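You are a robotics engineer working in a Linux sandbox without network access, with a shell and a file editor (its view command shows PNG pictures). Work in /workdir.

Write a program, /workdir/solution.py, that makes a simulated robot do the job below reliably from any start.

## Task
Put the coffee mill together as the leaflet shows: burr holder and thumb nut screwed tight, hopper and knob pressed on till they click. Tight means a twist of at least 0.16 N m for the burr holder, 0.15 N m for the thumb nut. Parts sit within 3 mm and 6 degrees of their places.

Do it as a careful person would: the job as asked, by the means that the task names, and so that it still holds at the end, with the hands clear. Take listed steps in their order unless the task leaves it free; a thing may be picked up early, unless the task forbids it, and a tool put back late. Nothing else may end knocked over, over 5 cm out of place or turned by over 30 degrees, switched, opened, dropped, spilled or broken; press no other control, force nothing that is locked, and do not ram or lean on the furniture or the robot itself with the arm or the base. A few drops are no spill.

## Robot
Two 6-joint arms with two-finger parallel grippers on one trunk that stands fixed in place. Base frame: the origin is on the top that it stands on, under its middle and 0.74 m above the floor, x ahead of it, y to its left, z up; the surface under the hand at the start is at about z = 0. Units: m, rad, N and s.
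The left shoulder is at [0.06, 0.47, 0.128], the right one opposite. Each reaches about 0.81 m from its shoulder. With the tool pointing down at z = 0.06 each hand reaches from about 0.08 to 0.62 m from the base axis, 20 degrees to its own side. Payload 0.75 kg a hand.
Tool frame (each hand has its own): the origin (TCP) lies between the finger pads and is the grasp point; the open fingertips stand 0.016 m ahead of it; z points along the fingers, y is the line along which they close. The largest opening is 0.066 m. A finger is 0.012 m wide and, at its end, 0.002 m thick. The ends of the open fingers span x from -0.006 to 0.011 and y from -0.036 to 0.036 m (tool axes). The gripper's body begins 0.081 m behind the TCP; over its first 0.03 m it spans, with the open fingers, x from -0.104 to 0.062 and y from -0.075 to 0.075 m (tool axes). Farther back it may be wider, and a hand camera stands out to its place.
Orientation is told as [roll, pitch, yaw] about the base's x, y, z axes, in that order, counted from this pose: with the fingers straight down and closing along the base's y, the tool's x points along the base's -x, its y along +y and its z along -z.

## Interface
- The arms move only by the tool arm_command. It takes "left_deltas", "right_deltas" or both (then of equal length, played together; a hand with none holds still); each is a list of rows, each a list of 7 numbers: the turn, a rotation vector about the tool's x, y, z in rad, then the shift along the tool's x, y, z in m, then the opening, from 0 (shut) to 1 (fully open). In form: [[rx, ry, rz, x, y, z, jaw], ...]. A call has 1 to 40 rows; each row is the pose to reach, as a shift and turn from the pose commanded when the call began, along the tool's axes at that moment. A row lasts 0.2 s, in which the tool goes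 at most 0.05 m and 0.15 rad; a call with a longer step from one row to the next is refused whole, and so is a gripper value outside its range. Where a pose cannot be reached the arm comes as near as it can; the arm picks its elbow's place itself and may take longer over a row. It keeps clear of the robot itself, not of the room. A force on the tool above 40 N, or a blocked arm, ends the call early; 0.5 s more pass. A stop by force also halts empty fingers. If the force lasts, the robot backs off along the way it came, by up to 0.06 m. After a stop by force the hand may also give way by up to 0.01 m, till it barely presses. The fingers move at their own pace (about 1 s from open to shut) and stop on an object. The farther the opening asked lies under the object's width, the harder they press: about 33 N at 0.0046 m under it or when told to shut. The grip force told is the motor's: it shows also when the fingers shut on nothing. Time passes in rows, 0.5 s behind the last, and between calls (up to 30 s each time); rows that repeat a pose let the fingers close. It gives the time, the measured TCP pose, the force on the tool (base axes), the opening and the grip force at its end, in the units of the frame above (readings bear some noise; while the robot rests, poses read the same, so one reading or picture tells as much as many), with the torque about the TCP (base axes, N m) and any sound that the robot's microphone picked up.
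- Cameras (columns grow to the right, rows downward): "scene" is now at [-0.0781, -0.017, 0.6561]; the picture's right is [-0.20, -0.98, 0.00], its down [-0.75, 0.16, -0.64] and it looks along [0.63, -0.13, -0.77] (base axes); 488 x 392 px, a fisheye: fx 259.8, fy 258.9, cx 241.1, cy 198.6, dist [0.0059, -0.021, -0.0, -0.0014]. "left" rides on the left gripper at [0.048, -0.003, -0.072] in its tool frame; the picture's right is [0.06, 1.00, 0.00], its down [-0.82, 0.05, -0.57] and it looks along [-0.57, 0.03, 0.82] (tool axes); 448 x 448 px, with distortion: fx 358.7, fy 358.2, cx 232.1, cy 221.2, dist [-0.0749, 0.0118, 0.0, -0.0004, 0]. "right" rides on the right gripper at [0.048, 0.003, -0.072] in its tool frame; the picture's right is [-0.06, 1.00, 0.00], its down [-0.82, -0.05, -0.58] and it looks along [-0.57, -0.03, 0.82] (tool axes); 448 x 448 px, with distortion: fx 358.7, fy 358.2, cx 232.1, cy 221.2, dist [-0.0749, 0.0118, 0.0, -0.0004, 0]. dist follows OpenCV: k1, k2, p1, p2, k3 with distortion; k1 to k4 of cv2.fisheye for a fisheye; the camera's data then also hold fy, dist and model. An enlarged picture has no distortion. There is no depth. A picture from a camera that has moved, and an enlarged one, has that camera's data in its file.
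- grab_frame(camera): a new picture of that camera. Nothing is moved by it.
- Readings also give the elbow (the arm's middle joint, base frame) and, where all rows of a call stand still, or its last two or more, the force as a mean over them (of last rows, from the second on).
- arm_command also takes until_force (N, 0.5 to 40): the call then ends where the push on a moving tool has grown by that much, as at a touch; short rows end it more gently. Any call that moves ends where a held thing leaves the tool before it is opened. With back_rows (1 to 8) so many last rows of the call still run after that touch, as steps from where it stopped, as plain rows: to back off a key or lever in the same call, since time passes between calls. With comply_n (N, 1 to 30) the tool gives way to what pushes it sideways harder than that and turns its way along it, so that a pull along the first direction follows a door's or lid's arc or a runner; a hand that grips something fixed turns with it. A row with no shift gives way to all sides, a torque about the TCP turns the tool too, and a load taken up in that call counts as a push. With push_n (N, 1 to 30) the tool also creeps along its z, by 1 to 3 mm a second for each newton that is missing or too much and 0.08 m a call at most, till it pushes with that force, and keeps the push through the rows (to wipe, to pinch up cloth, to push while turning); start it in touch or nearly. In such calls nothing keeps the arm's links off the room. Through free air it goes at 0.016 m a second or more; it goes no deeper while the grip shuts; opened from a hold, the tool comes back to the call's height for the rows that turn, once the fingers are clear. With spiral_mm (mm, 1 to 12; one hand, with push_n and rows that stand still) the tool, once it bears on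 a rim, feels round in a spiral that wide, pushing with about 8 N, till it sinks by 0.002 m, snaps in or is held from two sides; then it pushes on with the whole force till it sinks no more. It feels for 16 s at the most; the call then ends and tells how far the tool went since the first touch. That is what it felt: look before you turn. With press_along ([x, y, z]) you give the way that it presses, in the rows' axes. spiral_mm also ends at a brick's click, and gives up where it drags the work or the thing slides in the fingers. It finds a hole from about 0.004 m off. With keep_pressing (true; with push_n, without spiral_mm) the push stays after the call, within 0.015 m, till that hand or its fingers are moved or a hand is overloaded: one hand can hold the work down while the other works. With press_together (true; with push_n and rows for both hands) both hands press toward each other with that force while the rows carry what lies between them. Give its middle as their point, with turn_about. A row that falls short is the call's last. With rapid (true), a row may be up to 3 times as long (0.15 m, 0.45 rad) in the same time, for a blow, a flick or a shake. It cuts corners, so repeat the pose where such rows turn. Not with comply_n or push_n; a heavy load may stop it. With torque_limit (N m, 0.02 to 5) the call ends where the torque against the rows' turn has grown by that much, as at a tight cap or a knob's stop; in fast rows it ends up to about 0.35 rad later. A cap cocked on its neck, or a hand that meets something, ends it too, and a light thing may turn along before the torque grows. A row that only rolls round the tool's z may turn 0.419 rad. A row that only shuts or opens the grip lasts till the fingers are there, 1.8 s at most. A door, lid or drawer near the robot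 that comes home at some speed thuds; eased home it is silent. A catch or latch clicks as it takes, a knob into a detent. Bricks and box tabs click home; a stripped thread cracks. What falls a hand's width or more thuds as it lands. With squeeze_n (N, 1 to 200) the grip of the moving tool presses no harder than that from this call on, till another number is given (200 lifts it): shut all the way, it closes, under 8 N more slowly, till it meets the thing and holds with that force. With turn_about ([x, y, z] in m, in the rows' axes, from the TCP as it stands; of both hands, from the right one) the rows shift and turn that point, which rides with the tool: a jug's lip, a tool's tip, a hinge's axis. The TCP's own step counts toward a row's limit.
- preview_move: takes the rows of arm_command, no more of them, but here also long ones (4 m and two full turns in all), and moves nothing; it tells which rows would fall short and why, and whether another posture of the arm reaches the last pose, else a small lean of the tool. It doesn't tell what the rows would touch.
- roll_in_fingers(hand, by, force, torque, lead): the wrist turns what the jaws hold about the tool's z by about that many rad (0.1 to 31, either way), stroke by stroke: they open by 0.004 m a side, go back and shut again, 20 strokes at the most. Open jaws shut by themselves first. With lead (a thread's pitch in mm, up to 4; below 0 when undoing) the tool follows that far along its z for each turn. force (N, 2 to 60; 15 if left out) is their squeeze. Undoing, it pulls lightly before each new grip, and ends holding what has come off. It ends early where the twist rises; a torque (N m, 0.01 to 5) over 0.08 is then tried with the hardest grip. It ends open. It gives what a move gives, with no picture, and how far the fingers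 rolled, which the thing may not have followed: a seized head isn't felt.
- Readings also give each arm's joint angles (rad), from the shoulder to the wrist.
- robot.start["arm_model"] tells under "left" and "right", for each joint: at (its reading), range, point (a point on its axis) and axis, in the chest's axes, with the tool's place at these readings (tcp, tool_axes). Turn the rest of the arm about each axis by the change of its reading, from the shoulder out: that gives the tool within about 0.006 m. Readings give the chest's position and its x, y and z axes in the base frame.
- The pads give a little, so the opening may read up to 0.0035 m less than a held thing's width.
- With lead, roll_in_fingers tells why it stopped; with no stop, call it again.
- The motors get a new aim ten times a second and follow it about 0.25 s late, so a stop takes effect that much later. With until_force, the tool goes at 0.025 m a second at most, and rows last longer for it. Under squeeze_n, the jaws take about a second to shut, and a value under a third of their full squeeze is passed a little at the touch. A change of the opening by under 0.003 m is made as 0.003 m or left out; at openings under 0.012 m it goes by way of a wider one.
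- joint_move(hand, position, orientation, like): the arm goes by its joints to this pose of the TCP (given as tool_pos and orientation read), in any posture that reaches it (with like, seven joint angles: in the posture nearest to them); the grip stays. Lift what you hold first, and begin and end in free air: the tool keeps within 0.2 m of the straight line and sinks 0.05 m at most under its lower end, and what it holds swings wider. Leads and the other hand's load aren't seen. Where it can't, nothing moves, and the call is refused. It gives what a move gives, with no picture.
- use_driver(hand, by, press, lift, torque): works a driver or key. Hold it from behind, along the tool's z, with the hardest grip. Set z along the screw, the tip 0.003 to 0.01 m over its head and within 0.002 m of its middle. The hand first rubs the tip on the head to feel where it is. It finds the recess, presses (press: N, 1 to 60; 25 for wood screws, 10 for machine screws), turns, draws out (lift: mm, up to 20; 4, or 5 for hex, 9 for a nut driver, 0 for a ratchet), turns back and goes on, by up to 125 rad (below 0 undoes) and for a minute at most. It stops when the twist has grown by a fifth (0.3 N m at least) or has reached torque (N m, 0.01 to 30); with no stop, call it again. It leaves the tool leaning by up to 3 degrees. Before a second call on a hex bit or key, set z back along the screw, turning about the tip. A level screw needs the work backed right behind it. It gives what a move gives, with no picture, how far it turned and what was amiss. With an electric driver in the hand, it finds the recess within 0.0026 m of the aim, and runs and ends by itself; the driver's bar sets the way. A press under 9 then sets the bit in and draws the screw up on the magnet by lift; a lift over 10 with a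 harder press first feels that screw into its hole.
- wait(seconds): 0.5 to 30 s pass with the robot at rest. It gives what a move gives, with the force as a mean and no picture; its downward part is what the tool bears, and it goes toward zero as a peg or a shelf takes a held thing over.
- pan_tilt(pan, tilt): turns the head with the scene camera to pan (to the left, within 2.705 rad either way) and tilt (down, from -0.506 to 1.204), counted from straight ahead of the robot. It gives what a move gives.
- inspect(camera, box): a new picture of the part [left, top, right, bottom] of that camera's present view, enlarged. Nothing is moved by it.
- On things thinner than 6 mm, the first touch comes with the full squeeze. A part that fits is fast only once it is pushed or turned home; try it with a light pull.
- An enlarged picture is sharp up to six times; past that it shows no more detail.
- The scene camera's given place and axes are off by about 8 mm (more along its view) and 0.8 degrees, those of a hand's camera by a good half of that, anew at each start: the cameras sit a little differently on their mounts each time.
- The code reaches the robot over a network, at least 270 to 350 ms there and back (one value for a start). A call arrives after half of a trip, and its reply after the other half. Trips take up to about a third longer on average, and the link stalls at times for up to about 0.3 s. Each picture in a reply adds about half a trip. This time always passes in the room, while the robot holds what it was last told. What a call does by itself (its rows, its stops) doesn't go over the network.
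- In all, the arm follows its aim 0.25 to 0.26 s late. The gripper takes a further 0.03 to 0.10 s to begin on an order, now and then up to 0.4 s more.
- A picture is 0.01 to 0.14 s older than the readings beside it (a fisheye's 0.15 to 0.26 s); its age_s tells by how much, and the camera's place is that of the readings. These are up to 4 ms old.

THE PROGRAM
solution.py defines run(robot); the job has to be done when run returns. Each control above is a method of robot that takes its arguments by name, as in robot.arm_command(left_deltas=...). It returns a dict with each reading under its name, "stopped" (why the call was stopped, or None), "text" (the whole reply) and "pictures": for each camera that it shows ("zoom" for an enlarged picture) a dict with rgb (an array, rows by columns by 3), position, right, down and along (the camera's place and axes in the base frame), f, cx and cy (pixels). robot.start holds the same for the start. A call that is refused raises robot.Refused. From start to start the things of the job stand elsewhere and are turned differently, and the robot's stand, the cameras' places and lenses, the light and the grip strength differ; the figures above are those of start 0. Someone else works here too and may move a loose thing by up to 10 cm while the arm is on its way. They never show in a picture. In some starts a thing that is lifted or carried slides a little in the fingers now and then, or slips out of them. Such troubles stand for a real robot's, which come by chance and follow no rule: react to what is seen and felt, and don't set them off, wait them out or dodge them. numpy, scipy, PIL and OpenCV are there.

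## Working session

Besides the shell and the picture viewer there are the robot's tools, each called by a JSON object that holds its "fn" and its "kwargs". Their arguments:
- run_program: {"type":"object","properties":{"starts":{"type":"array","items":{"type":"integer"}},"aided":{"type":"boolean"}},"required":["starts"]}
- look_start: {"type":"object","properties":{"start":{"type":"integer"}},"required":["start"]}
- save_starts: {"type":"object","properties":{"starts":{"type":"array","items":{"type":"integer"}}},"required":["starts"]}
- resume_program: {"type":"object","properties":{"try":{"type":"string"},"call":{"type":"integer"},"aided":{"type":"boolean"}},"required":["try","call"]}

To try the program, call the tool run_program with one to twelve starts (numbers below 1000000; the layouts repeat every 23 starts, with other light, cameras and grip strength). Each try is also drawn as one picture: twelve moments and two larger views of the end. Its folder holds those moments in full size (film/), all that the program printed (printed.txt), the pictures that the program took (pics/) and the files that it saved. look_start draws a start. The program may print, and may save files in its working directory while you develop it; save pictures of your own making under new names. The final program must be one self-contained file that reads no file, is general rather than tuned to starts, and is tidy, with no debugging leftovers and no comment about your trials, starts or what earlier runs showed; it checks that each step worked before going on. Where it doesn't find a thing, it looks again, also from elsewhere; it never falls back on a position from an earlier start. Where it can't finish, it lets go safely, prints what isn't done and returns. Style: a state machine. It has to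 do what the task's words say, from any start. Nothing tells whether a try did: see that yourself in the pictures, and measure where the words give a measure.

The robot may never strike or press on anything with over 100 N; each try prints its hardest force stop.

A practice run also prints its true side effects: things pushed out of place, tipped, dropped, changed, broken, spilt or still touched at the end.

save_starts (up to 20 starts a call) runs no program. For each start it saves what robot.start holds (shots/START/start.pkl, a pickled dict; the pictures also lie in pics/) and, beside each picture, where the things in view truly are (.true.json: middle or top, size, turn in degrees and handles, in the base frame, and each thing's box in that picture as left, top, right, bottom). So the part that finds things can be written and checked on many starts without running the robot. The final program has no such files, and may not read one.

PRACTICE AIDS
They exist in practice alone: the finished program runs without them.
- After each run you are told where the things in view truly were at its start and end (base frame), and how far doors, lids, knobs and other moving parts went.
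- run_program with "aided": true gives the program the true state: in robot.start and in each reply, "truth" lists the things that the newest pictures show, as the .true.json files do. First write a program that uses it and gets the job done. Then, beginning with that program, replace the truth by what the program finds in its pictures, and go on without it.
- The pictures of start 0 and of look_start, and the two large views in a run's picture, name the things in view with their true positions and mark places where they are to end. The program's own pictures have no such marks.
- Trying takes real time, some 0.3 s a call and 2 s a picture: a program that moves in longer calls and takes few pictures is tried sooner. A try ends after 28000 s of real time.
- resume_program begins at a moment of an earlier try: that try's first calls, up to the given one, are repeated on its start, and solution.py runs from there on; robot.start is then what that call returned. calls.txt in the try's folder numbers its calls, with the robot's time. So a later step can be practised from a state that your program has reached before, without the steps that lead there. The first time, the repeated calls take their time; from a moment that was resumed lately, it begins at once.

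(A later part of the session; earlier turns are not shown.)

```bash
cd /workdir; cat src/10_geometry* src/20_shapes*
```

```text
from dataclasses import dataclass
from enum import Enum
from functools import cached_property
from itertools import combinations, product

import cv2
import numpy as np
from scipy.spatial import ConvexHull, cKDTree
from scipy.spatial.transform import Rotation

MM = 1e-3
DEG = np.pi / 180
UP = np.array([0.0, 0.0, 1.0])
FINGERS_DOWN = np.diag([-1.0, 1.0, -1.0])


class Trouble(Exception):
    """A step did not work out."""


# ---------------------------------------------------------------- geometry

def unit(v):
    v = np.asarray(v, float)
    return v / np.maximum(np.linalg.norm(v, axis=-1, keepdims=True), 1e-12)


def turn(vector):
    return Rotation.from_rotvec(np.asarray(vector, float)).as_matrix()


def turn_vector(R):
    return Rotation.from_matrix(R).as_rotvec()


def about_z(angle):
    return turn([0, 0, angle])


def wrap(angle, period=2 * np.pi):
    return (angle + period / 2) % period - period / 2


def bearing(v):
    return np.arctan2(v[1], v[0])


def level(angle):
    return np.array([np.cos(angle), np.sin(angle), 0.0])


def between(p, q, step):
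    return np.linspace(p, q, int(np.linalg.norm(q - p) / step) + 2)


def turn_between(a, b):
    axis = np.cross(a, b)
    return turn(unit(axis) * np.arctan2(np.linalg.norm(axis), np.dot(a, b)))


class Pose:
    def __init__(self, R=np.eye(3), p=(0, 0, 0)):
        self.R, self.p = np.array(R, float), np.array(p, float)

    def __matmul__(self, other):
        return Pose(self.R @ other.R, self.world(other.p))

    def inverse(self):
        return Pose(self.R.T, -self.p @ self.R)

    def world(self, points):
        return np.asarray(points) @ self.R.T + self.p

    def local(self, points):
        return (np.asarray(points) - self.p) @ self.R

    def shifted(self, by):
        return Pose(self.R, self.p + by)

    def towards(self, other, share):
        return Pose(turn(share * turn_vector(other.R @ self.R.T)) @ self.R, self.p + share * (other.p - self.p))

    def upright(self):
        return Pose(turn_between(self.axis, UP) @ self.R, self.p)

    @property
    def axis(self):
        return self.R[:, 2]

    @property
    def yaw(self):
        return bearing(self.R[:, 0])

    @property
    def lean(self):
        return np.arccos(np.clip(self.R[2, 2], -1, 1))


def hand_pose(point, yaw, pitch=0.0):
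    """Fingers down, or raised by pitch towards yaw; the camera is on the side opposite to yaw."""
    return Pose(about_z(yaw) @ turn([0, -pitch, 0]) @ FINGERS_DOWN, point)


def level_pose(point, yaw, roll):
    """Fingers level and pointing towards yaw; without roll they close sideways and the camera is below."""
    return hand_pose(point, yaw, np.pi / 2) @ Pose(about_z(roll))


# ------------------------------------------------- shapes (given in mm)

def circle(r, z, step):
    """Points on a level circle, and its tangents there."""
    a = np.linspace(0, 2 * np.pi, max(10, int(2 * np.pi * r / step)), endpoint=False)
    return np.c_[r * np.cos(a), r * np.sin(a), z + 0 * a], np.c_[-np.sin(a), np.cos(a), 0 * a]


class Shape:
    """A thing's edges, the solids that hide edges and a cloud of points on it, with z up from its foot."""

    def __init__(self):
        self.rings, self.cones, self.lines, self.faces, self.hulls = [], [], [], [], []
        self.cloud = np.zeros((0, 3))

    def lathe(self, profile, edges=(), x=0.0):
        """A turned body: its profile as (radius, height), and which corners show as edges."""
        profile, at = np.array(profile, float) * MM, np.array([x * MM, 0, 0])
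        self.rings += [(at, *profile[i]) for i in edges]
        for a, b in zip(profile[:-1], profile[1:]):
            self.faces.append((at, *a, *b))
            if b[1] - a[1] > 2 * MM:
                self.cones.append((at, *a, *b))
            for r, z in between(a, b, 7 * MM):
                self.cloud = np.vstack([self.cloud, at + circle(r, z, 7 * MM)[0]])
        return self

    def path(self, points):
        points = np.array(points, float) * MM
        self.lines += list(zip(points[:-1], points[1:]))
        return self

    def fourfold(self, points):
        """A path and its mirror images in x and y."""
        for signs in ((1, 1, 1), (1, -1, 1), (-1, 1, 1), (-1, -1, 1)):
            self.path(np.multiply(points, signs))
        return self

    def hull(self, points):
        points = np.array(points, float) * MM
        self.hulls.append(np.unique(ConvexHull(points).equations.round(7), axis=0))
        self.cloud = np.vstack([self.cloud] + [between(p, q, 10 * MM) for p, q in combinations(points, 2)])
        return self

    def box(self, xs, ys, zs, edges=True):
        self.hull([(x, y, z) for x in xs for y in ys for z in zs])
        if edges:
            corners = [(xs[0], ys[0]), (xs[1], ys[0]), (xs[1], ys[1]), (xs[0], ys[1])]
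            for z in zs:
                self.path([(*c, z) for c in corners + corners[:1]])
            for c in corners:
                self.path([(*c, z) for z in zs])
        return self

    def outline(self, eye, step):
        """Points along the edges as seen from eye, and their tangents."""
        points, tangents, lines = [np.zeros((0, 3))], [np.zeros((0, 3))], list(self.lines)
        for at, r, z in self.rings:
            ring, along = circle(r, z, step)
            points.append(at + ring)
            tangents.append(along)
        for at, r0, z0, r1, z1 in self.cones:
            d = eye - at
            c = (r0 + (r1 - r0) * (d[2] - z0) / (z1 - z0)) / max(np.hypot(d[0], d[1]), 1e-9)
            if abs(c) < 0.95:
                for a in bearing(d) + np.array([-1, 1]) * np.arccos(c):
                    lines.append((at + r0 * level(a) + z0 * UP, at + r1 * level(a) + z1 * UP))
        for p, q in lines:
            n = max(1, int(np.linalg.norm(q - p) / step))
            points.append(p + np.outer((np.arange(n) + 0.5) / n, q - p))
            tangents.append(np.tile(unit(q - p), (n, 1)))
        return np.vstack(points), np.vstack(tangents)

    def hides(self, points, eye):
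        """Which of the points this shape hides from eye."""
        far = np.linalg.norm(eye - points, axis=1)
        rays = (eye - points) / far[:, None]
        hidden, near, skin = np.zeros(len(points), bool), 0.5 * MM, 0.03 * MM
        with np.errstate(all='ignore'):
            for at, r0, z0, r1, z1 in self.faces:
                (x, y, z), (dx, dy, dz) = (points - at).T, rays.T
                if abs(z1 - z0) < 1e-6:
                    t = (z0 - z) / dz
                    r = np.hypot(x + t * dx, y + t * dy)
                    hidden |= (t > near) & (t < far) & (r > min(r0, r1)) & (r < max(r0, r1))
                    continue
                slope = (r1 - r0) / (z1 - z0)
                r, dr = r0 + slope * (z - z0) - np.sign(z1 - z0) * skin, slope * dz
                a, b, c = dx * dx + dy * dy - dr * dr, x * dx + y * dy - r * dr, x * x + y * y - r * r
                root = np.sqrt(b * b - a * c)
                for t in ((-b - root) / a, (-b + root) / a):
                    hidden |= (t > near) & (t < far) & (z + t * dz > min(z0, z1)) & (z + t * dz < max(z0, z1))
            for planes in self.hulls:
                slope = rays @ planes[:, :3].T
                t = -(points @ planes[:, :3].T + planes[:, 3] + skin) / slope
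                enter, leave = np.where(slope < 0, t, -np.inf).max(1), np.where(slope >= 0, t, np.inf).min(1)
                hidden |= (leave > enter) & (leave > 0) & (enter < far)
        return hidden


def hand_shape(opening):
    """The gripper in its tool frame; the edges are those that its own camera sees."""
    shape = Shape().box((-25, 25), (-75, 75), (-115, -81), edges=False)
    shape.box((-104, 62), (-25, 25), (-115, -81), edges=False).box((-30, 30), (-30, 30), (-200, -115), edges=False)
    for side in (-1, 1):
        def at(x, y, z):
            return x, side * (opening / MM / 2 + y), z
        shape.path([at(7.91, -0.07, 16), at(-1.91, -0.07, 16), at(-23.69, 5.99, -44)])
        shape.path([at(7.91, 2.13, 16), at(13.97, 15.01, -14)])
        shape.hull([at(x, y, 16.3) for x in (-2.2, 8.2) for y in (-0.3, 2.4)]
                   + [at(x, y, -60) for x in (-30, 24) for y in (7, 36)])
        shape.hull([at(x, y, z) for x in (-30, 32) for y in (9, 60) for z in (-81, -46)])
    return shape


SHAPES = {
    'jar': Shape().lathe([(0, 0), (30, 0), (30, 7), (29.15, 7), (29.15, 58.5), (24.5, 58.5), (24.5, 71.7),
                          (21.3, 71.7), (21.3, 58.5), (0, 58.5)], edges=(1, 2, 4, 7)),
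    'holder': Shape().lathe([(0, 0), (28.7, 0), (28.7, 13), (29.05, 13), (29.05, 17), (24.65, 17), (24.65, 29),
                             (21.2, 29), (21.2, 17), (15.6, 17), (15.6, 14), (10.7, 14), (10.7, 17), (2.9, 17),
                             (2.9, 23.6), (0, 23.6)], edges=(1, 4, 6, 7, 9, 12))
    .fourfold([(24.26, 4.35, 17), (24.26, 4.35, 29), (20.84, 3.9, 29), (20.84, 3.9, 17)])
    .fourfold([(4, 9.9, 17), (4, 14.9, 17)]),
    'spindle': Shape().lathe([(0, 0), (12.55, 0), (12.55, 6), (11.2, 6), (5.85, 18), (5.3, 18), (5.3, 57.9),
                              (0, 57.9)], edges=(1, 2, 4, 6))
    .box((-3.4, 3.4), (-3.4, 3.4), (57.9, 70)).lathe([(2.9, 70), (2.9, 82), (1.9, 83), (0, 83)], edges=(2,)),
    'ring': Shape().lathe([(12.5, 0), (18.5, 0), (19.5, 2), (19.5, 22), (13.6, 22), (9.05, 16.2), (12.5, 0)],
                          edges=(1, 3, 4, 5))
    .fourfold([(19.2, 3.3, 11.1), (23.75, 3.3, 11.1), (23.75, 3.3, 3), (23.75, 1.75, 0), (23.75, 0, 0)])
    .fourfold([(23.75, 3.3, 11.1), (23.75, 0, 11.1)])
    .box((19, 23.75), (-3.3, 3.3), (3, 11.1), edges=False).box((-23.75, -19), (-3.3, 3.3), (3, 11.1), edges=False),
    'hopper': Shape().lathe([(25.7, 0), (29.15, 0), (29.15, 50), (25.7, 50), (25.7, 0)], edges=(1, 2, 3))
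    .lathe([(6.5, 42), (10.3, 42), (10.3, 50), (6.5, 50), (6.5, 42)], edges=(2, 3)),
    'crank': Shape().box((-9.5, 9.5), (-9.5, 9.5), (0, 12)).box((9.5, 70), (-5.25, 5.25), (0, 6))
    .fourfold([(0, 3.7, 12), (3.7, 3.7, 12), (3.7, 0, 12)])
    .lathe([(0, 0), (10.95, 0), (10.95, 6.2), (4.05, 6.2), (4.05, 25), (2.7, 25.9), (0, 26)], edges=(1, 2, 5), x=79.6),
    'nut': Shape().lathe([(0, 0), (11.9, 0), (11.9, 14.2), (7.9, 18), (0, 18)], edges=(1, 2, 3)),
    'knob': Shape().lathe([(0, 0), (9.9, 0), (13.8, 20.5), (13.55, 28), (8.1, 33), (0, 33)], edges=(1, 2, 3, 4)),
}
```

```bash
cd /workdir; cat src/30_belief*
```

```text
# ------------------------------------------------- what is known of poses

def slack(across=0.0, along=0.0, lean=0.0, spin=0.0):
    """Standard deviations of a pose in mm and degrees, across and along its parent's z."""
    return np.array([across * MM, across * MM, along * MM, lean * DEG, lean * DEG, spin * DEG])


class Frame:
    """A pose in its parent's axes. The belief holds how far it may be off."""

    def __init__(self, belief, parent, local, doubt, shape=None):
        self.belief, self.shape, self.slot = belief, shape, belief.enrol(self)
        self.place(parent, local, doubt)

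    def place(self, parent, local, doubt):
        self.parent, self.value = parent, local
        self.belief.cov[self.slot, :] = self.belief.cov[:, self.slot] = 0
        self.loosen(doubt)

    def attach(self, parent, doubt):
        self.place(parent, parent.pose().inverse() @ self.pose() if parent else self.pose(), doubt)

    def loosen(self, doubt):
        self.belief.cov[self.slot, self.slot] += np.diag(np.square(doubt))

    def tie(self, local, doubt):
        """Takes in that the frame is known to lie at this pose; all that was measured with it follows."""
        information, miss = np.zeros(len(self.belief.cov)), np.zeros(len(self.belief.cov))
        information[self.slot] = 1 / np.square(doubt)
        miss[self.slot] = np.r_[local.p - self.value.p, turn_vector(local.R @ self.value.R.T)]
        self.belief.cov = self.belief.step(np.diag(information), information * miss, 0 * miss)[1]

    def pose(self):
        return self.parent.pose() @ self.value if self.parent else self.value

    def nudge(self, step):
        self.value = Pose(turn(step[3:]) @ self.value.R, self.value.p + step[:3])

    def twists(self):
        axes = self.parent.pose().R if self.parent else np.eye(3)
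        return np.block([[axes, np.cross(self.pose().p, axes.T).T], [np.zeros((3, 3)), axes]])

    def motion(self):
        """How the frame moves (shift at the base's origin, turn) with each unknown of the belief."""
        motion = self.parent.motion() if self.parent else np.zeros((6, len(self.belief.cov)))
        motion[:, self.slot] = self.twists()
        return motion


class Belief:
    """A Kalman filter over joint offsets, camera mounts and the poses of the parts."""

    def __init__(self):
        self.frames, self.cov = [], np.zeros((0, 0))

    def enrol(self, frame):
        self.frames.append(frame)
        self.cov = np.pad(self.cov, (0, 6))
        return slice(len(self.cov) - 6, len(self.cov))

    def snapshot(self):
        return [f.value for f in self.frames], self.cov.copy()

    def restore(self, snapshot):
        for frame, value in zip(self.frames, snapshot[0]):
            frame.value = value
        self.cov = snapshot[1].copy()

    def step(self, information, pull, moved):
        """One Gauss-Newton step from the offset moved; gives the new offset and its covariance."""
        cov = np.linalg.solve(np.eye(len(self.cov)) + self.cov @ information, self.cov)
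        offset = cov @ (pull + information @ moved)
        for frame in self.frames:
            frame.nudge((offset - moved)[frame.slot])
        return offset, (cov + cov.T) / 2

    def bodies(self):
        return [f for f in self.frames if f.shape is not None]


# ------------------------------------------------------------- pictures

FINEST_PIXEL = 0.2 * MM


def double_angle(normals):
    x, y = normals.T
    return np.c_[x * x - y * y, 2 * x * y].astype(np.float32)


class View:
    """One picture, taken by a camera whose pose is a frame of the belief."""

    def __init__(self, picture, camera, aim=np.eye(3)):
        self.camera, self.belief, self.aim = camera, camera.belief, Pose(aim)
        self.rgb = np.asarray(picture['rgb'])
        self.smooth = cv2.GaussianBlur(self.rgb.astype(np.float32), (0, 0), 0.8)
        self.focal = np.array([picture['f'], picture.get('fy', picture['f'])])
        self.centre = np.array([picture['cx'], picture['cy']])
        self.dist = np.array(picture.get('dist', np.zeros(5)), float)
        self.fisheye = picture.get('model') == 'fisheye'
        self.size = np.array(self.rgb.shape[1::-1])

    def pose(self):
        return self.camera.pose() @ self.aim

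    def project(self, points):
        k = self.dist
        if self.fisheye:
            r = np.maximum(np.hypot(points[:, 0], points[:, 1]), 1e-9)
            a = np.arctan2(r, points[:, 2])
            xy = points[:, :2] * (a * np.polyval([*k[3::-1], 1], a * a) / r)[:, None]
        else:
            xy = np.clip(points[:, :2] / np.maximum(points[:, 2:], 1e-4), -1.5, 1.5)
            (x, y), s = xy.T, (xy * xy).sum(1)
            xy = xy * (1 + k[0] * s + k[1] * s * s)[:, None] + np.c_[
                2 * k[2] * x * y + k[3] * (s + 2 * x * x), k[2] * (s + 2 * y * y) + 2 * k[3] * x * y]
        return xy * self.focal + self.centre

    def pixel(self, points):
        return self.project(self.pose().local(np.atleast_2d(points)))

    def on_level(self, pixels, z):
        """The points at height z that these pixels show."""
        goal = (np.atleast_2d(pixels) - self.centre) / self.focal
        rays = np.c_[goal, np.ones(len(goal))]
        for _ in range(12):
            rays[:, :2] += goal - (self.project(rays) - self.centre) / self.focal
        pose = self.pose()
        rays = rays @ pose.R.T
        return pose.p + rays * ((z - pose.p[2]) / np.minimum(rays[:, 2:], -1e-3))

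    def inside(self, pixels, margin=3):
        return np.all((pixels > margin) & (pixels < self.size - 1 - margin), axis=-1)

    def sample(self, pixels, image=None):
        pixels = pixels.astype(np.float32)
        return cv2.remap(self.smooth if image is None else image, pixels[..., 0], pixels[..., 1], cv2.INTER_LINEAR,
                         borderMode=cv2.BORDER_REPLICATE)

    def hidden(self, points, skip=None):
        eye, hidden = self.pose().p, np.zeros(len(points), bool)
        for body in self.belief.bodies():
            if body is not skip and not hidden.all():
                pose = body.pose()
                hidden[~hidden] = body.shape.hides(pose.local(points[~hidden]), pose.local(eye))
        return hidden

    def normals(self, pose, points, tangents):
        """Where these edge points of a thing at this pose lie in the picture, and the edges' normals there."""
        pixels = self.pixel(pose.world(points))
        along = unit(self.pixel(pose.world(points + 1e-5 * tangents)) - pixels)
        return pixels, np.c_[-along[:, 1], along[:, 0]]

    def edges(self, body, spacing=4.0):
        """The body's visible edge points: in its own frame, as pixels, and their normals in the picture."""
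        pose = body.pose()
        eye = pose.local(self.pose().p)
        points, tangents = body.shape.outline(eye, spacing * np.linalg.norm(eye) / self.focal[0])
        keep = self.inside(self.pixel(pose.world(points)))
        if body is not self.camera.parent:
            keep[keep] = ~self.hidden(pose.world(points[keep]))
        return points[keep], *self.normals(pose, points[keep], tangents[keep])

    def share_shown(self, body):
        """How much of the body is in the picture and not behind another one."""
        points = body.pose().world(body.shape.cloud[::3])
        return np.mean(self.inside(self.pixel(points)) & ~self.hidden(points, body))

    def colour(self, body):
        """The median colour inside the body's outline."""
        pose = body.pose()
        cloud = pose.world(body.shape.cloud)
        corners = self.pixel(cloud)
        pixels = np.array(list(product(*np.linspace(corners.min(0), corners.max(0), 30).T)))
        behind = self.on_level(pixels, cloud[:, 2].min() - 1 * MM)
        within = body.shape.hides(pose.local(behind), pose.local(self.pose().p))
        return np.median(self.sample(pixels[within][None])[0], axis=0)

    def nearest_edges(self, pixels, normals, reach):
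        """Along each normal: how far off the nearest clear edge lies, and how clear it is (0 to 1)."""
        s = np.arange(-np.ceil(reach) - 2, np.ceil(reach) + 2.1, 0.5)
        along = np.c_[normals[:, 1], -normals[:, 0]]
        strip = sum(self.sample((pixels + k * along)[:, None] + s[:, None] * normals[:, None]) for k in (-1.3, 0, 1.3))
        slope, s = np.linalg.norm(strip[:, 2:] - strip[:, :-2], axis=2), s[1:-1]
        contrast = slope / (np.linalg.norm(strip[:, 1:-1], axis=2) + 75)
        contrast[:, [0, -1]] = 0
        contrast[:, 1:-1] *= (slope[:, 1:-1] >= slope[:, :-2]) & (slope[:, 1:-1] > slope[:, 2:])
        merit = np.minimum(contrast, 0.06) * np.exp(-0.5 * (s / (0.7 * reach)) ** 2)
        k, i = np.arange(len(pixels)), np.clip(merit.argmax(1), 1, len(s) - 2)
        a, b, c = slope[k, i - 1], slope[k, i], slope[k, i + 1]
        offset = s[i] + 0.5 * np.clip(0.5 * (a - c) / np.minimum(a - 2 * b + c, -1e-6), -1, 1)
        return offset, np.clip((contrast[k, i] - 0.012) / 0.035, 0, 1)

    def sensitivity(self, body, points, normals):
        """How each point moves along its normal in the picture with each unknown of the belief."""
        pose = self.pose()
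        pixels = self.project(pose.local(points))
        d = np.stack([((self.project(pose.local(points + 1e-5 * e)) - pixels) * normals).sum(1) / 1e-5
                      for e in np.eye(3)], 1)
        return pixels, np.c_[d, np.cross(points, d)] @ (body.motion() - self.camera.motion())

    def fit(self, bodies, start=None, reaches=(4, 3, 2, 1.5), noise=1.6):
        """Corrects the belief till the bodies' edges lie on the picture's edges."""
        belief = self.belief
        moved, cov = np.zeros(len(belief.cov)) if start is None else start, belief.cov
        for reach in reaches:
            matches = []
            for body in bodies:
                points, pixels, normals = self.edges(body)
                if len(points) >= 6:
                    offset, clear = self.nearest_edges(pixels, normals, reach)
                    matches.append((body, points, pixels + offset[:, None] * normals, normals, clear))
            for _ in range(3 if matches else 0):
                information, pull = 0, 0
                for body, points, goals, normals, clear in matches:
                    pixels, J = self.sensitivity(body, body.pose().world(points), normals)
                    miss = ((goals - pixels) * normals).sum(1)
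                    weight = clear / (1 + (miss / (0.4 * reach)) ** 2) ** 2 / noise ** 2
                    # A shape is never exact: its outline may be a little too large or shifted as a whole.
                    bias = np.c_[0.005 * ((pixels - pixels.mean(0)) * normals).sum(1), 0.25 * normals]
                    leak = np.linalg.solve(np.eye(3) + bias.T * weight @ bias, bias.T * weight)
                    gain = J.T * weight - J.T * weight @ bias @ leak
                    information, pull = information + gain @ J, pull + gain @ miss
                moved, cov = belief.step(information, pull, moved)
        belief.cov = cov

    def agreement(self, body):
        """The share of the body's visible edges that the picture shows."""
        _, pixels, normals = self.edges(body)
        if len(pixels) < 10:
            return 0.0
        offset, clear = self.nearest_edges(pixels, normals, 2)
        return float(np.mean(np.minimum(2 * clear, 1) * (np.abs(offset) < 1.1)))

    @cached_property
    def grain(self):
        """For each pixel, the direction of the edge there (as a doubled angle) times its clearness."""
        image = cv2.GaussianBlur(self.smooth, (0, 0), 0.7)
        gx, gy = cv2.Sobel(image, cv2.CV_32F, 1, 0) / 8, cv2.Sobel(image, cv2.CV_32F, 0, 1) / 8
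        doubled = np.dstack([(gx * gx - gy * gy).sum(2), 2 * (gx * gy).sum(2)])
        power = np.linalg.norm(doubled, axis=2) + 1e-9
        gain = np.tanh(np.sqrt(power) / (np.linalg.norm(image, axis=2) + 25) / 0.05) / power
        return cv2.GaussianBlur(doubled * gain[..., None], (0, 0), 1.0)

    def match(self, pixels, normals, grain):
        """How well edges with these normals fit the picture, for each row of pixels."""
        found = self.sample(pixels, grain) * self.inside(pixels)[..., None]
        return np.einsum('rpk,pk->r', found, double_angle(normals)) / len(normals)

    def match_map(self, pixels, normals, radius):
        """How well edges with these normals fit the picture, for each shift up to radius."""
        a, b = (np.pad(self.grain[..., k], radius) for k in (0, 1))
        score = np.zeros((2 * radius + 1,) * 2, np.float32)
        for (u, v), (cos, sin) in zip(np.round(pixels).astype(int), double_angle(normals)):
            window = np.s_[v:v + 2 * radius + 1, u:u + 2 * radius + 1]
            score += cos * a[window] + sin * b[window]
        return score / len(pixels)

    def seek(self, body, tries=4):
        """Searches the picture for the body as far as the belief leaves open; gives the agreement found."""
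        belief, start = self.belief, self.belief.snapshot()
        points, pixels, normals = self.edges(body, 3.0)
        if len(points) < 10:
            return 0.0
        middle = points.mean(0)

        def middle_sensitivity():
            return self.sensitivity(body, np.tile(body.pose().world(middle), (2, 1)), np.eye(2))

        # The outline shifts as a whole (searched by correlation) and deforms (searched mode by mode).
        shift = middle_sensitivity()[1]
        spread = shift @ belief.cov @ shift.T + np.eye(2)
        rest = belief.cov - belief.cov @ shift.T @ np.linalg.solve(spread, shift @ belief.cov)
        J = self.sensitivity(body, body.pose().world(points), normals)[1]
        values, vectors = np.linalg.eigh(rest)
        root = vectors * np.sqrt(np.maximum(values, 0))
        _, sizes, modes = np.linalg.svd(J @ root / np.sqrt(len(J)), full_matrices=False)
        counts = np.minimum((2.2 * sizes[:3] / 1.6 + 0.3).astype(int), (5, 3, 1)[:len(sizes)])
        grid = np.stack(np.meshgrid(*[np.linspace(-2.2, 2.2, 2 * n + 1) if n else [0.0] for n in counts]), -1)
        radius = int(np.clip(3.5 * np.sqrt(np.linalg.eigvalsh(spread)[-1]), 4, 130))
        shifts = np.stack(np.meshgrid(*[np.arange(-radius, radius + 1)] * 2), -1)
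        unlikely = np.einsum('...i,ij,...j', shifts, np.linalg.inv(spread), shifts)
        candidates = []
        for amounts in grid.reshape(-1, len(counts)):
            if amounts @ amounts > 7:
                continue
            step = root @ (amounts @ modes[:len(counts)])
            for frame in belief.frames:
                frame.nudge(step[frame.slot])
            _, pixels, normals = self.edges(body, 4.0)
            if len(pixels) >= 10:
                score = self.match_map(pixels, normals, radius) - 0.004 * (unlikely + amounts @ amounts)
                best = np.unravel_index(score.argmax(), score.shape)
                candidates.append((score[best], step, np.diag(middle_sensitivity()[0]) + shifts[best]))
            belief.restore(start)
        results = []
        for _, step, goal in sorted(candidates, key=lambda c: -c[0])[:tries]:
            for frame in belief.frames:
                frame.nudge(step[frame.slot])
            for _ in range(2):
                now, shift = middle_sensitivity()
                move = belief.cov @ shift.T @ np.linalg.solve(spread, goal - np.diag(now))
                for frame in belief.frames:
                    frame.nudge(move[frame.slot])
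                step = step + move
            self.fit([body], start=step)
            results.append((self.agreement(body), belief.snapshot()))
            belief.restore(start)
        if not results:
            return 0.0
        agreement, best = max(results, key=lambda r: r[0])
        belief.restore(best)
        return agreement


def picture_pose(picture):
    axes = np.c_[picture['right'], picture['down'], picture['along']]
    return Pose(Rotation.from_matrix(axes).as_matrix(), picture['position'])


class Camera(Frame):
    """A camera on its mount. carrier is what it rides on, as the robot reads it."""

    def __init__(self, belief, link, name, parent, carrier, picture, doubt):
        self.link, self.name, self.lens, self.carrier = link, name, picture, carrier
        self.nominal = carrier.inverse() @ picture_pose(picture)
        super().__init__(belief, parent, self.nominal, doubt)

    def look(self, points=None, margin=0.0):
        """A new picture; with points, enlarged to show them and a margin (m) around."""
        if points is not None:
            whole = View(self.lens, self)
            pixels, depth = whole.pixel(points), np.linalg.norm(points - self.pose().p, axis=1).min()
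            scale = whole.focal[0] / depth
            share = max(*((np.ptp(pixels, axis=0) + 2 * margin * scale) / whole.size), scale * FINEST_PIXEL, 1 / 6)
            if share < 0.8:
                half = share * whole.size / 2
                middle = np.clip((pixels.min(0) + pixels.max(0)) / 2, half, whole.size - half)
                box = [int(v) for v in (*(middle - half), *(middle + half))]
                picture = self.link.call('inspect', camera=self.name, box=box)['pictures']['zoom']
                aim = (self.carrier @ self.nominal).R.T @ picture_pose(picture).R
                return View(picture, self, aim if np.linalg.norm(turn_vector(aim)) > 0.7 * DEG else np.eye(3))
        return View(self.link.call('grab_frame', camera=self.name)['pictures'][self.name], self)
```

```bash
cd /workdir; cat src/40_arm*
```

```text
# ------------------------------------------------------------------ arms

JOINTS = [0, 1, 3, 4, 5, 6]
FULL_OPENING = 0.066
TIP = 16 * MM
PLAY = slack(1.0, 1.6, 0.4, 0.35)
STRETCHED_ELBOW, STRAIGHT_WRIST, ROLL_RANGE = 0.33, 0.25, 2.88
STIFFNESS, WRIST_FRICTION = np.array([200, 225, 360, 50, 50, 12]), 0.04


def read_pose(reply, side):
    angles = Rotation.from_euler('xyz', reply[side + '_orientation']).as_matrix()
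    return Pose(angles @ FINGERS_DOWN, reply[side + '_tool_pos'])


class Arm(Frame):
    """An arm. Its unknowns are the offsets of its joints; tool and camera hang on it as frames."""

    def __init__(self, belief, link, side):
        self.link, self.side, self.sign = link, side, 1 if side == 'left' else -1
        model, start = link.start['arm_model'][side], link.start
        chest = Pose(np.array(start['chest axes']).T, start['chest position'])
        self.zero = np.array(model['at'])[JOINTS]
        self.limits = np.array(model['range'])[JOINTS] + [0.06, -0.06]
        self.limits[2, 0] = STRETCHED_ELBOW
        self.axes = unit(np.array(model['axis'])[JOINTS] @ chest.R.T)
        self.pivots = chest.world(np.array(model['point'])[JOINTS])
        self.home = chest @ Pose(Rotation.from_matrix(np.array(model['tool_axes']).T).as_matrix(), model['tcp'])
        self.shoulder, self.roll_sign = self.pivots[1], np.sign(self.axes[5] @ self.home.axis)
        super().__init__(belief, None, np.zeros(6), np.array([0.5, 0.6, 0.6, 1.4, 1.2, 3.0]) * DEG)
        self.read = self.aim = read_pose(start, side)
        self.q = np.array(start[side + '_joint angles'])[JOINTS]
        self.trim = np.zeros((2, 6))
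        self.jaw, self.width, self.load = 1.0, start[side + '_grip_width'], None
        self.tool = Frame(belief, self, Pose(), PLAY, hand_shape(self.width))
        self.camera = Camera(belief, link, side, self.tool, self.read, start['pictures'][side], slack(4.5, 5, 0.3, 0.3))

    def chain(self, q):
        """The joints' axes, points on them, and the tool's pose at the angles q."""
        moved, axes, pivots = Pose(), [], []
        for axis, pivot, R in zip(self.axes, self.pivots, turn(self.axes * (q - self.zero)[:, None])):
            axes.append(moved.R @ axis)
            pivots.append(moved.world(pivot))
            moved = moved @ Pose(R, pivot - R @ pivot)
        return np.array(axes), np.array(pivots), moved @ self.home

    def solve(self, goal, q):
        """The angles nearest to q that give the pose, or None."""
        for _ in range(25):
            axes, pivots, pose = self.chain(q)
            miss = np.r_[goal.p - pose.p, 0.2 * turn_vector(goal.R @ pose.R.T)]
            if np.linalg.norm(miss) < 1e-6:
                return q
            J = np.vstack([np.cross(axes, pose.p - pivots).T, 0.2 * axes.T])
            step = np.linalg.solve(J.T @ J + 1e-6 * np.eye(6), J.T @ miss)
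            q = q + step / max(1.0, np.abs(step).max() / 0.4)
        return None

    def pose(self):
        return self.chain(self.q + self.value)[2]

    def tool_at(self, q):
        return self.chain(q + self.value)[2] @ self.tool.value

    def nudge(self, step):
        self.value = self.value + step

    def twists(self):
        axes, pivots, _ = self.chain(self.q + self.value)
        return np.vstack([np.cross(pivots, axes).T, axes.T])

    def update(self, reply):
        """Takes in new readings. What was known of the tool's play fades as the arm moves."""
        read, told = read_pose(reply, self.side), np.array(reply[self.side + '_joint angles'])[JOINTS]
        way = np.linalg.norm(read.p - self.read.p) / 0.15 + np.linalg.norm(turn_vector(read.R @ self.read.R.T)) / 1.5
        q = self.solve(read, told)
        self.read, self.camera.carrier, self.q = read, read, told if q is None else q
        kept = np.exp(-way - 0.03 * min(way / 0.005, 1))
        self.tool.value = Pose().towards(self.tool.value, kept)
        self.belief.cov[self.tool.slot, :] *= kept
        self.belief.cov[:, self.tool.slot] *= kept
        self.tool.loosen(PLAY * np.sqrt(1 - kept ** 2))
        width = reply[self.side + '_grip_width']
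        if abs(width - self.width) > 0.2 * MM:
            self.width, self.tool.shape = width, hand_shape(width)

    def angles_for(self, goal, near=None):
        """The joint readings at which the tool truly has this pose, or None where it is out of reach.

        The wrist bends down for a tool that points down, and up for a level one.
        """
        bend = 1 if goal.axis[2] < -0.4 else -1
        if near is None:
            waist = -self.sign * bearing(goal.p - 0.2 * goal.axis - self.shoulder)
            near = np.array([waist, 0.1, 1.4, 0, 1.6, 0] if bend > 0 else [waist, -0.2, 2.6, 0, -0.85, 0])
            pose = self.chain(near)[2]
            swung = turn_between(pose.axis, goal.axis) @ pose.R
            near[5] = turn_vector(goal.R @ swung.T) @ goal.axis * self.roll_sign
        q = self.solve(goal @ self.tool.value.inverse(), near + self.value)
        if q is None:
            return None
        q = q - self.value
        fits = np.all((q > self.limits[:, 0]) & (q < self.limits[:, 1])) and bend * q[4] > STRAIGHT_WRIST
        return q if fits else None

    def is_level(self):
        return self.q[4] < 0

    def lag(self, q, heading):
        """How far the aim must lie off q against weight and friction, for joints that go this way (-1 to 1)."""
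        _, pivots, pose = self.chain(q)
        reach = np.linalg.norm((pose.p - 0.11 * pose.axis - pivots[1])[:2]) - 0.4
        sag = np.array([0, -20 - 60 * reach, -6.5, 0, 0, 0]) * 1e-3
        band = np.array([2.3, 16 + 36 * reach, 6.5, 2.8, 3.5, 3.2]) * 1e-3
        low, high = sag - band + self.trim[0], sag + band + self.trim[1]
        return (high + low) / 2 + heading * np.maximum(high - low, 0) / 2

    def strain(self, q, push):
        """How far the aim must lie off q for the tool to push down with this force."""
        axes, pivots, pose = self.chain(q)
        return np.cross(axes, pose.p - pivots) @ -UP * (push + min(push, 3.0)) / STIFFNESS

    def command(self, rows, aim, **options):
        """Sends rows that end at aim; gives the reason if not all of them ran."""
        reply = self.link.call('arm_command', **{self.side + '_deltas': [[*row, self.jaw] for row in rows]}, **options)
        short = 'out of reach' in reply['text'] or np.linalg.norm(turn_vector(aim.R @ self.read.R.T)) > 0.25
        self.aim, stop = aim, reply['stopped'] or short and 'it fell short'
        if stop:
            self.swing(self.q)
        if self.load and self.width < self.load.width - 4 * MM:
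            lost, self.load = self.load, None
            lost.forget()
            raise Trouble(f'the {lost.name} has left the {self.side} hand')
        return stop

    def rows(self, aims):
        rows, last = [], self.aim
        for aim in aims:
            n = int(max(np.linalg.norm(aim.p - last.p) / 0.048, np.linalg.norm(turn_vector(aim.R @ last.R.T)) / 0.145))
            for k in range(n + 1):
                step = self.aim.inverse() @ last.towards(aim, (k + 1) / (n + 1))
                rows.append([*turn_vector(step.R), *step.p])
            last = aim
        return rows

    def follow(self, path, push=None):
        """Goes through these joint angles, leading each joint against its friction, and comes to rest there.

        push is the downward force to hold; None says that the way is free, so that the friction can be learnt.
        """
        aims, heading, turned = [], np.zeros(6), self.q.copy()
        for i, q in enumerate(path):
            ahead = path[min(i + 1, len(path) - 1)] - turned
            heading = np.where(np.abs(ahead) > 0.6e-3, np.sign(ahead), heading)
            turned = np.where(np.abs(ahead) > 0.6e-3, q, turned)
            aims.append(self.chain(q + self.lag(q, heading) + self.strain(q, push or 0))[2])
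        aims += [aims[-1]] * 2 + [self.chain(q + self.lag(q, 0) + self.strain(q, push or 0))[2]]
        while aims:
            n = next((k for k in range(1, len(aims)) if np.linalg.norm(turn_vector(aims[k].R @ self.aim.R.T)) > 2.8),
                     len(aims))
            while n > 1 and len(self.rows(aims[:n])) > 40:
                n = min(n - 1, 36)
            stop = self.command(self.rows(aims[:n]), aims[n - 1])
            if stop:
                raise Trouble(f'the {self.side} arm did not get there: {stop}')
            aims = aims[n:]
        if push is None:
            self.trim[(heading > 0).astype(int), range(6)] += 0.7 * np.abs(heading) * np.clip(q - self.q, -6e-3, 6e-3)
            self.trim = np.clip(self.trim, -8e-3, 8e-3)

    def line(self, start, q, goal, step):
        """Joint angles along a straight way from the pose start (at q) to goal."""
        end = self.angles_for(goal)
        if end is None:
            raise Trouble(f'the {self.side} hand cannot reach {np.round(goal.p, 3)}')
        roll = (end[5] - q[5]) * self.roll_sign
        unrolled = goal @ Pose(about_z(-roll))
        angle = np.linalg.norm(turn_vector(unrolled.R @ start.R.T)) + abs(roll)
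        n = int(max(np.linalg.norm(goal.p - start.p) / step, angle / 0.12)) + 1
        path = []
        for k in range(1, n + 1):
            guess = q + (end - q) / (n + 1 - k)
            found = self.angles_for(start.towards(unrolled, k / n) @ Pose(about_z(k / n * roll)), guess)
            q = guess if found is None else found
            path.append(q)
        return path

    def path(self, goals, step):
        """Joint angles along straight lines through these true poses, easing in at the end."""
        path, start, q = [], self.tool.pose(), self.q
        for goal in goals:
            path += self.line(start, q, goal, step)
            start, q = goal, path[-1]
        if len(path) > 3:
            path[-1:] = [path[-2] + (path[-1] - path[-2]) * share for share in (0.65, 0.92, 1.0)]
        return path

    def go(self, goal, step=0.015, push=None):
        self.follow(self.path([goal], step), push)

    def settle(self, goal, within=0.7 * MM):
        """Corrects the tool's pose till it is as near to goal as asked."""
        for _ in range(3):
            miss = goal.inverse() @ self.tool.pose()
            if np.linalg.norm(miss.p * [1, 1, 0.6]) < within and np.linalg.norm(turn_vector(miss.R)) < 0.7 * DEG:
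                break
            self.go(goal)

    def press(self, force):
        """Stays where it is and pushes down with this force."""
        self.follow([self.q] * 2, force)

    def roll(self, angle, rate=0.4, limit=None):
        """Turns the wrist alone, clockwise as seen from behind; tells whether it has met the torque limit."""
        rows, options = int(abs(angle) / rate) + 1, {'torque_limit': limit} if limit else {}
        for steps in np.array_split(np.full(rows, angle / rows), int(max(abs(angle) / 3.0, rows / 38)) + 1):
            turns = np.cumsum([*steps, 0])
            stop = self.command([[0, 0, a, 0, 0, 0] for a in turns], self.aim @ Pose(about_z(turns[-1])), **options)
            if stop and 'torque' not in stop:
                raise Trouble(f'the {self.side} wrist did not turn: {stop}')
            if stop or limit and np.sign(angle) * self.twist() > limit + WRIST_FRICTION:
                return True
        return False

    @property
    def rolled(self):
        """How far the wrist stands turned clockwise from its middle."""
        return self.roll_sign * self.q[5]

    def swing(self, q):
        """Goes by the joints to these angles. This also ties the aim to a known pose."""
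        aim = self.chain(q + self.lag(q, 0))[2]
        self.link.call('joint_move', hand=self.side, position=list(aim.p), like=list(np.insert(q, 2, 0.0)),
                       orientation=list(Rotation.from_matrix(aim.R @ FINGERS_DOWN).as_euler('xyz')))
        self.aim = aim

    def open(self, opening):
        """Opens the fingers this wide; 0 shuts them with all their force."""
        self.jaw = float(np.clip(opening / FULL_OPENING, 0, 1))
        self.command([[0] * 6] * 2, self.aim)

    def twist(self):
        """The torque with which the held thing resists a clockwise turn."""
        return self.link.reply[self.side + '_wrist_torque'][2]


class Link:
    """Passes calls to the robot, hands the readings to the arms and keeps what was heard."""

    def __init__(self, robot):
        self.robot, self.start, self.reply, self.arms, self.heard = robot, robot.start, robot.start, [], ''

    def call(self, name, **arguments):
        try:
            reply = getattr(self.robot, name)(**arguments)
        except self.robot.Refused as refusal:
            raise Trouble(f'{name} was refused: {refusal}') from None
        self.heard += f" {reply['heard']}" if reply.get('heard') else ''
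        if 'left_tool_pos' in reply:
            self.reply = reply
            for arm in self.arms:
                arm.update(reply)
        return reply
```

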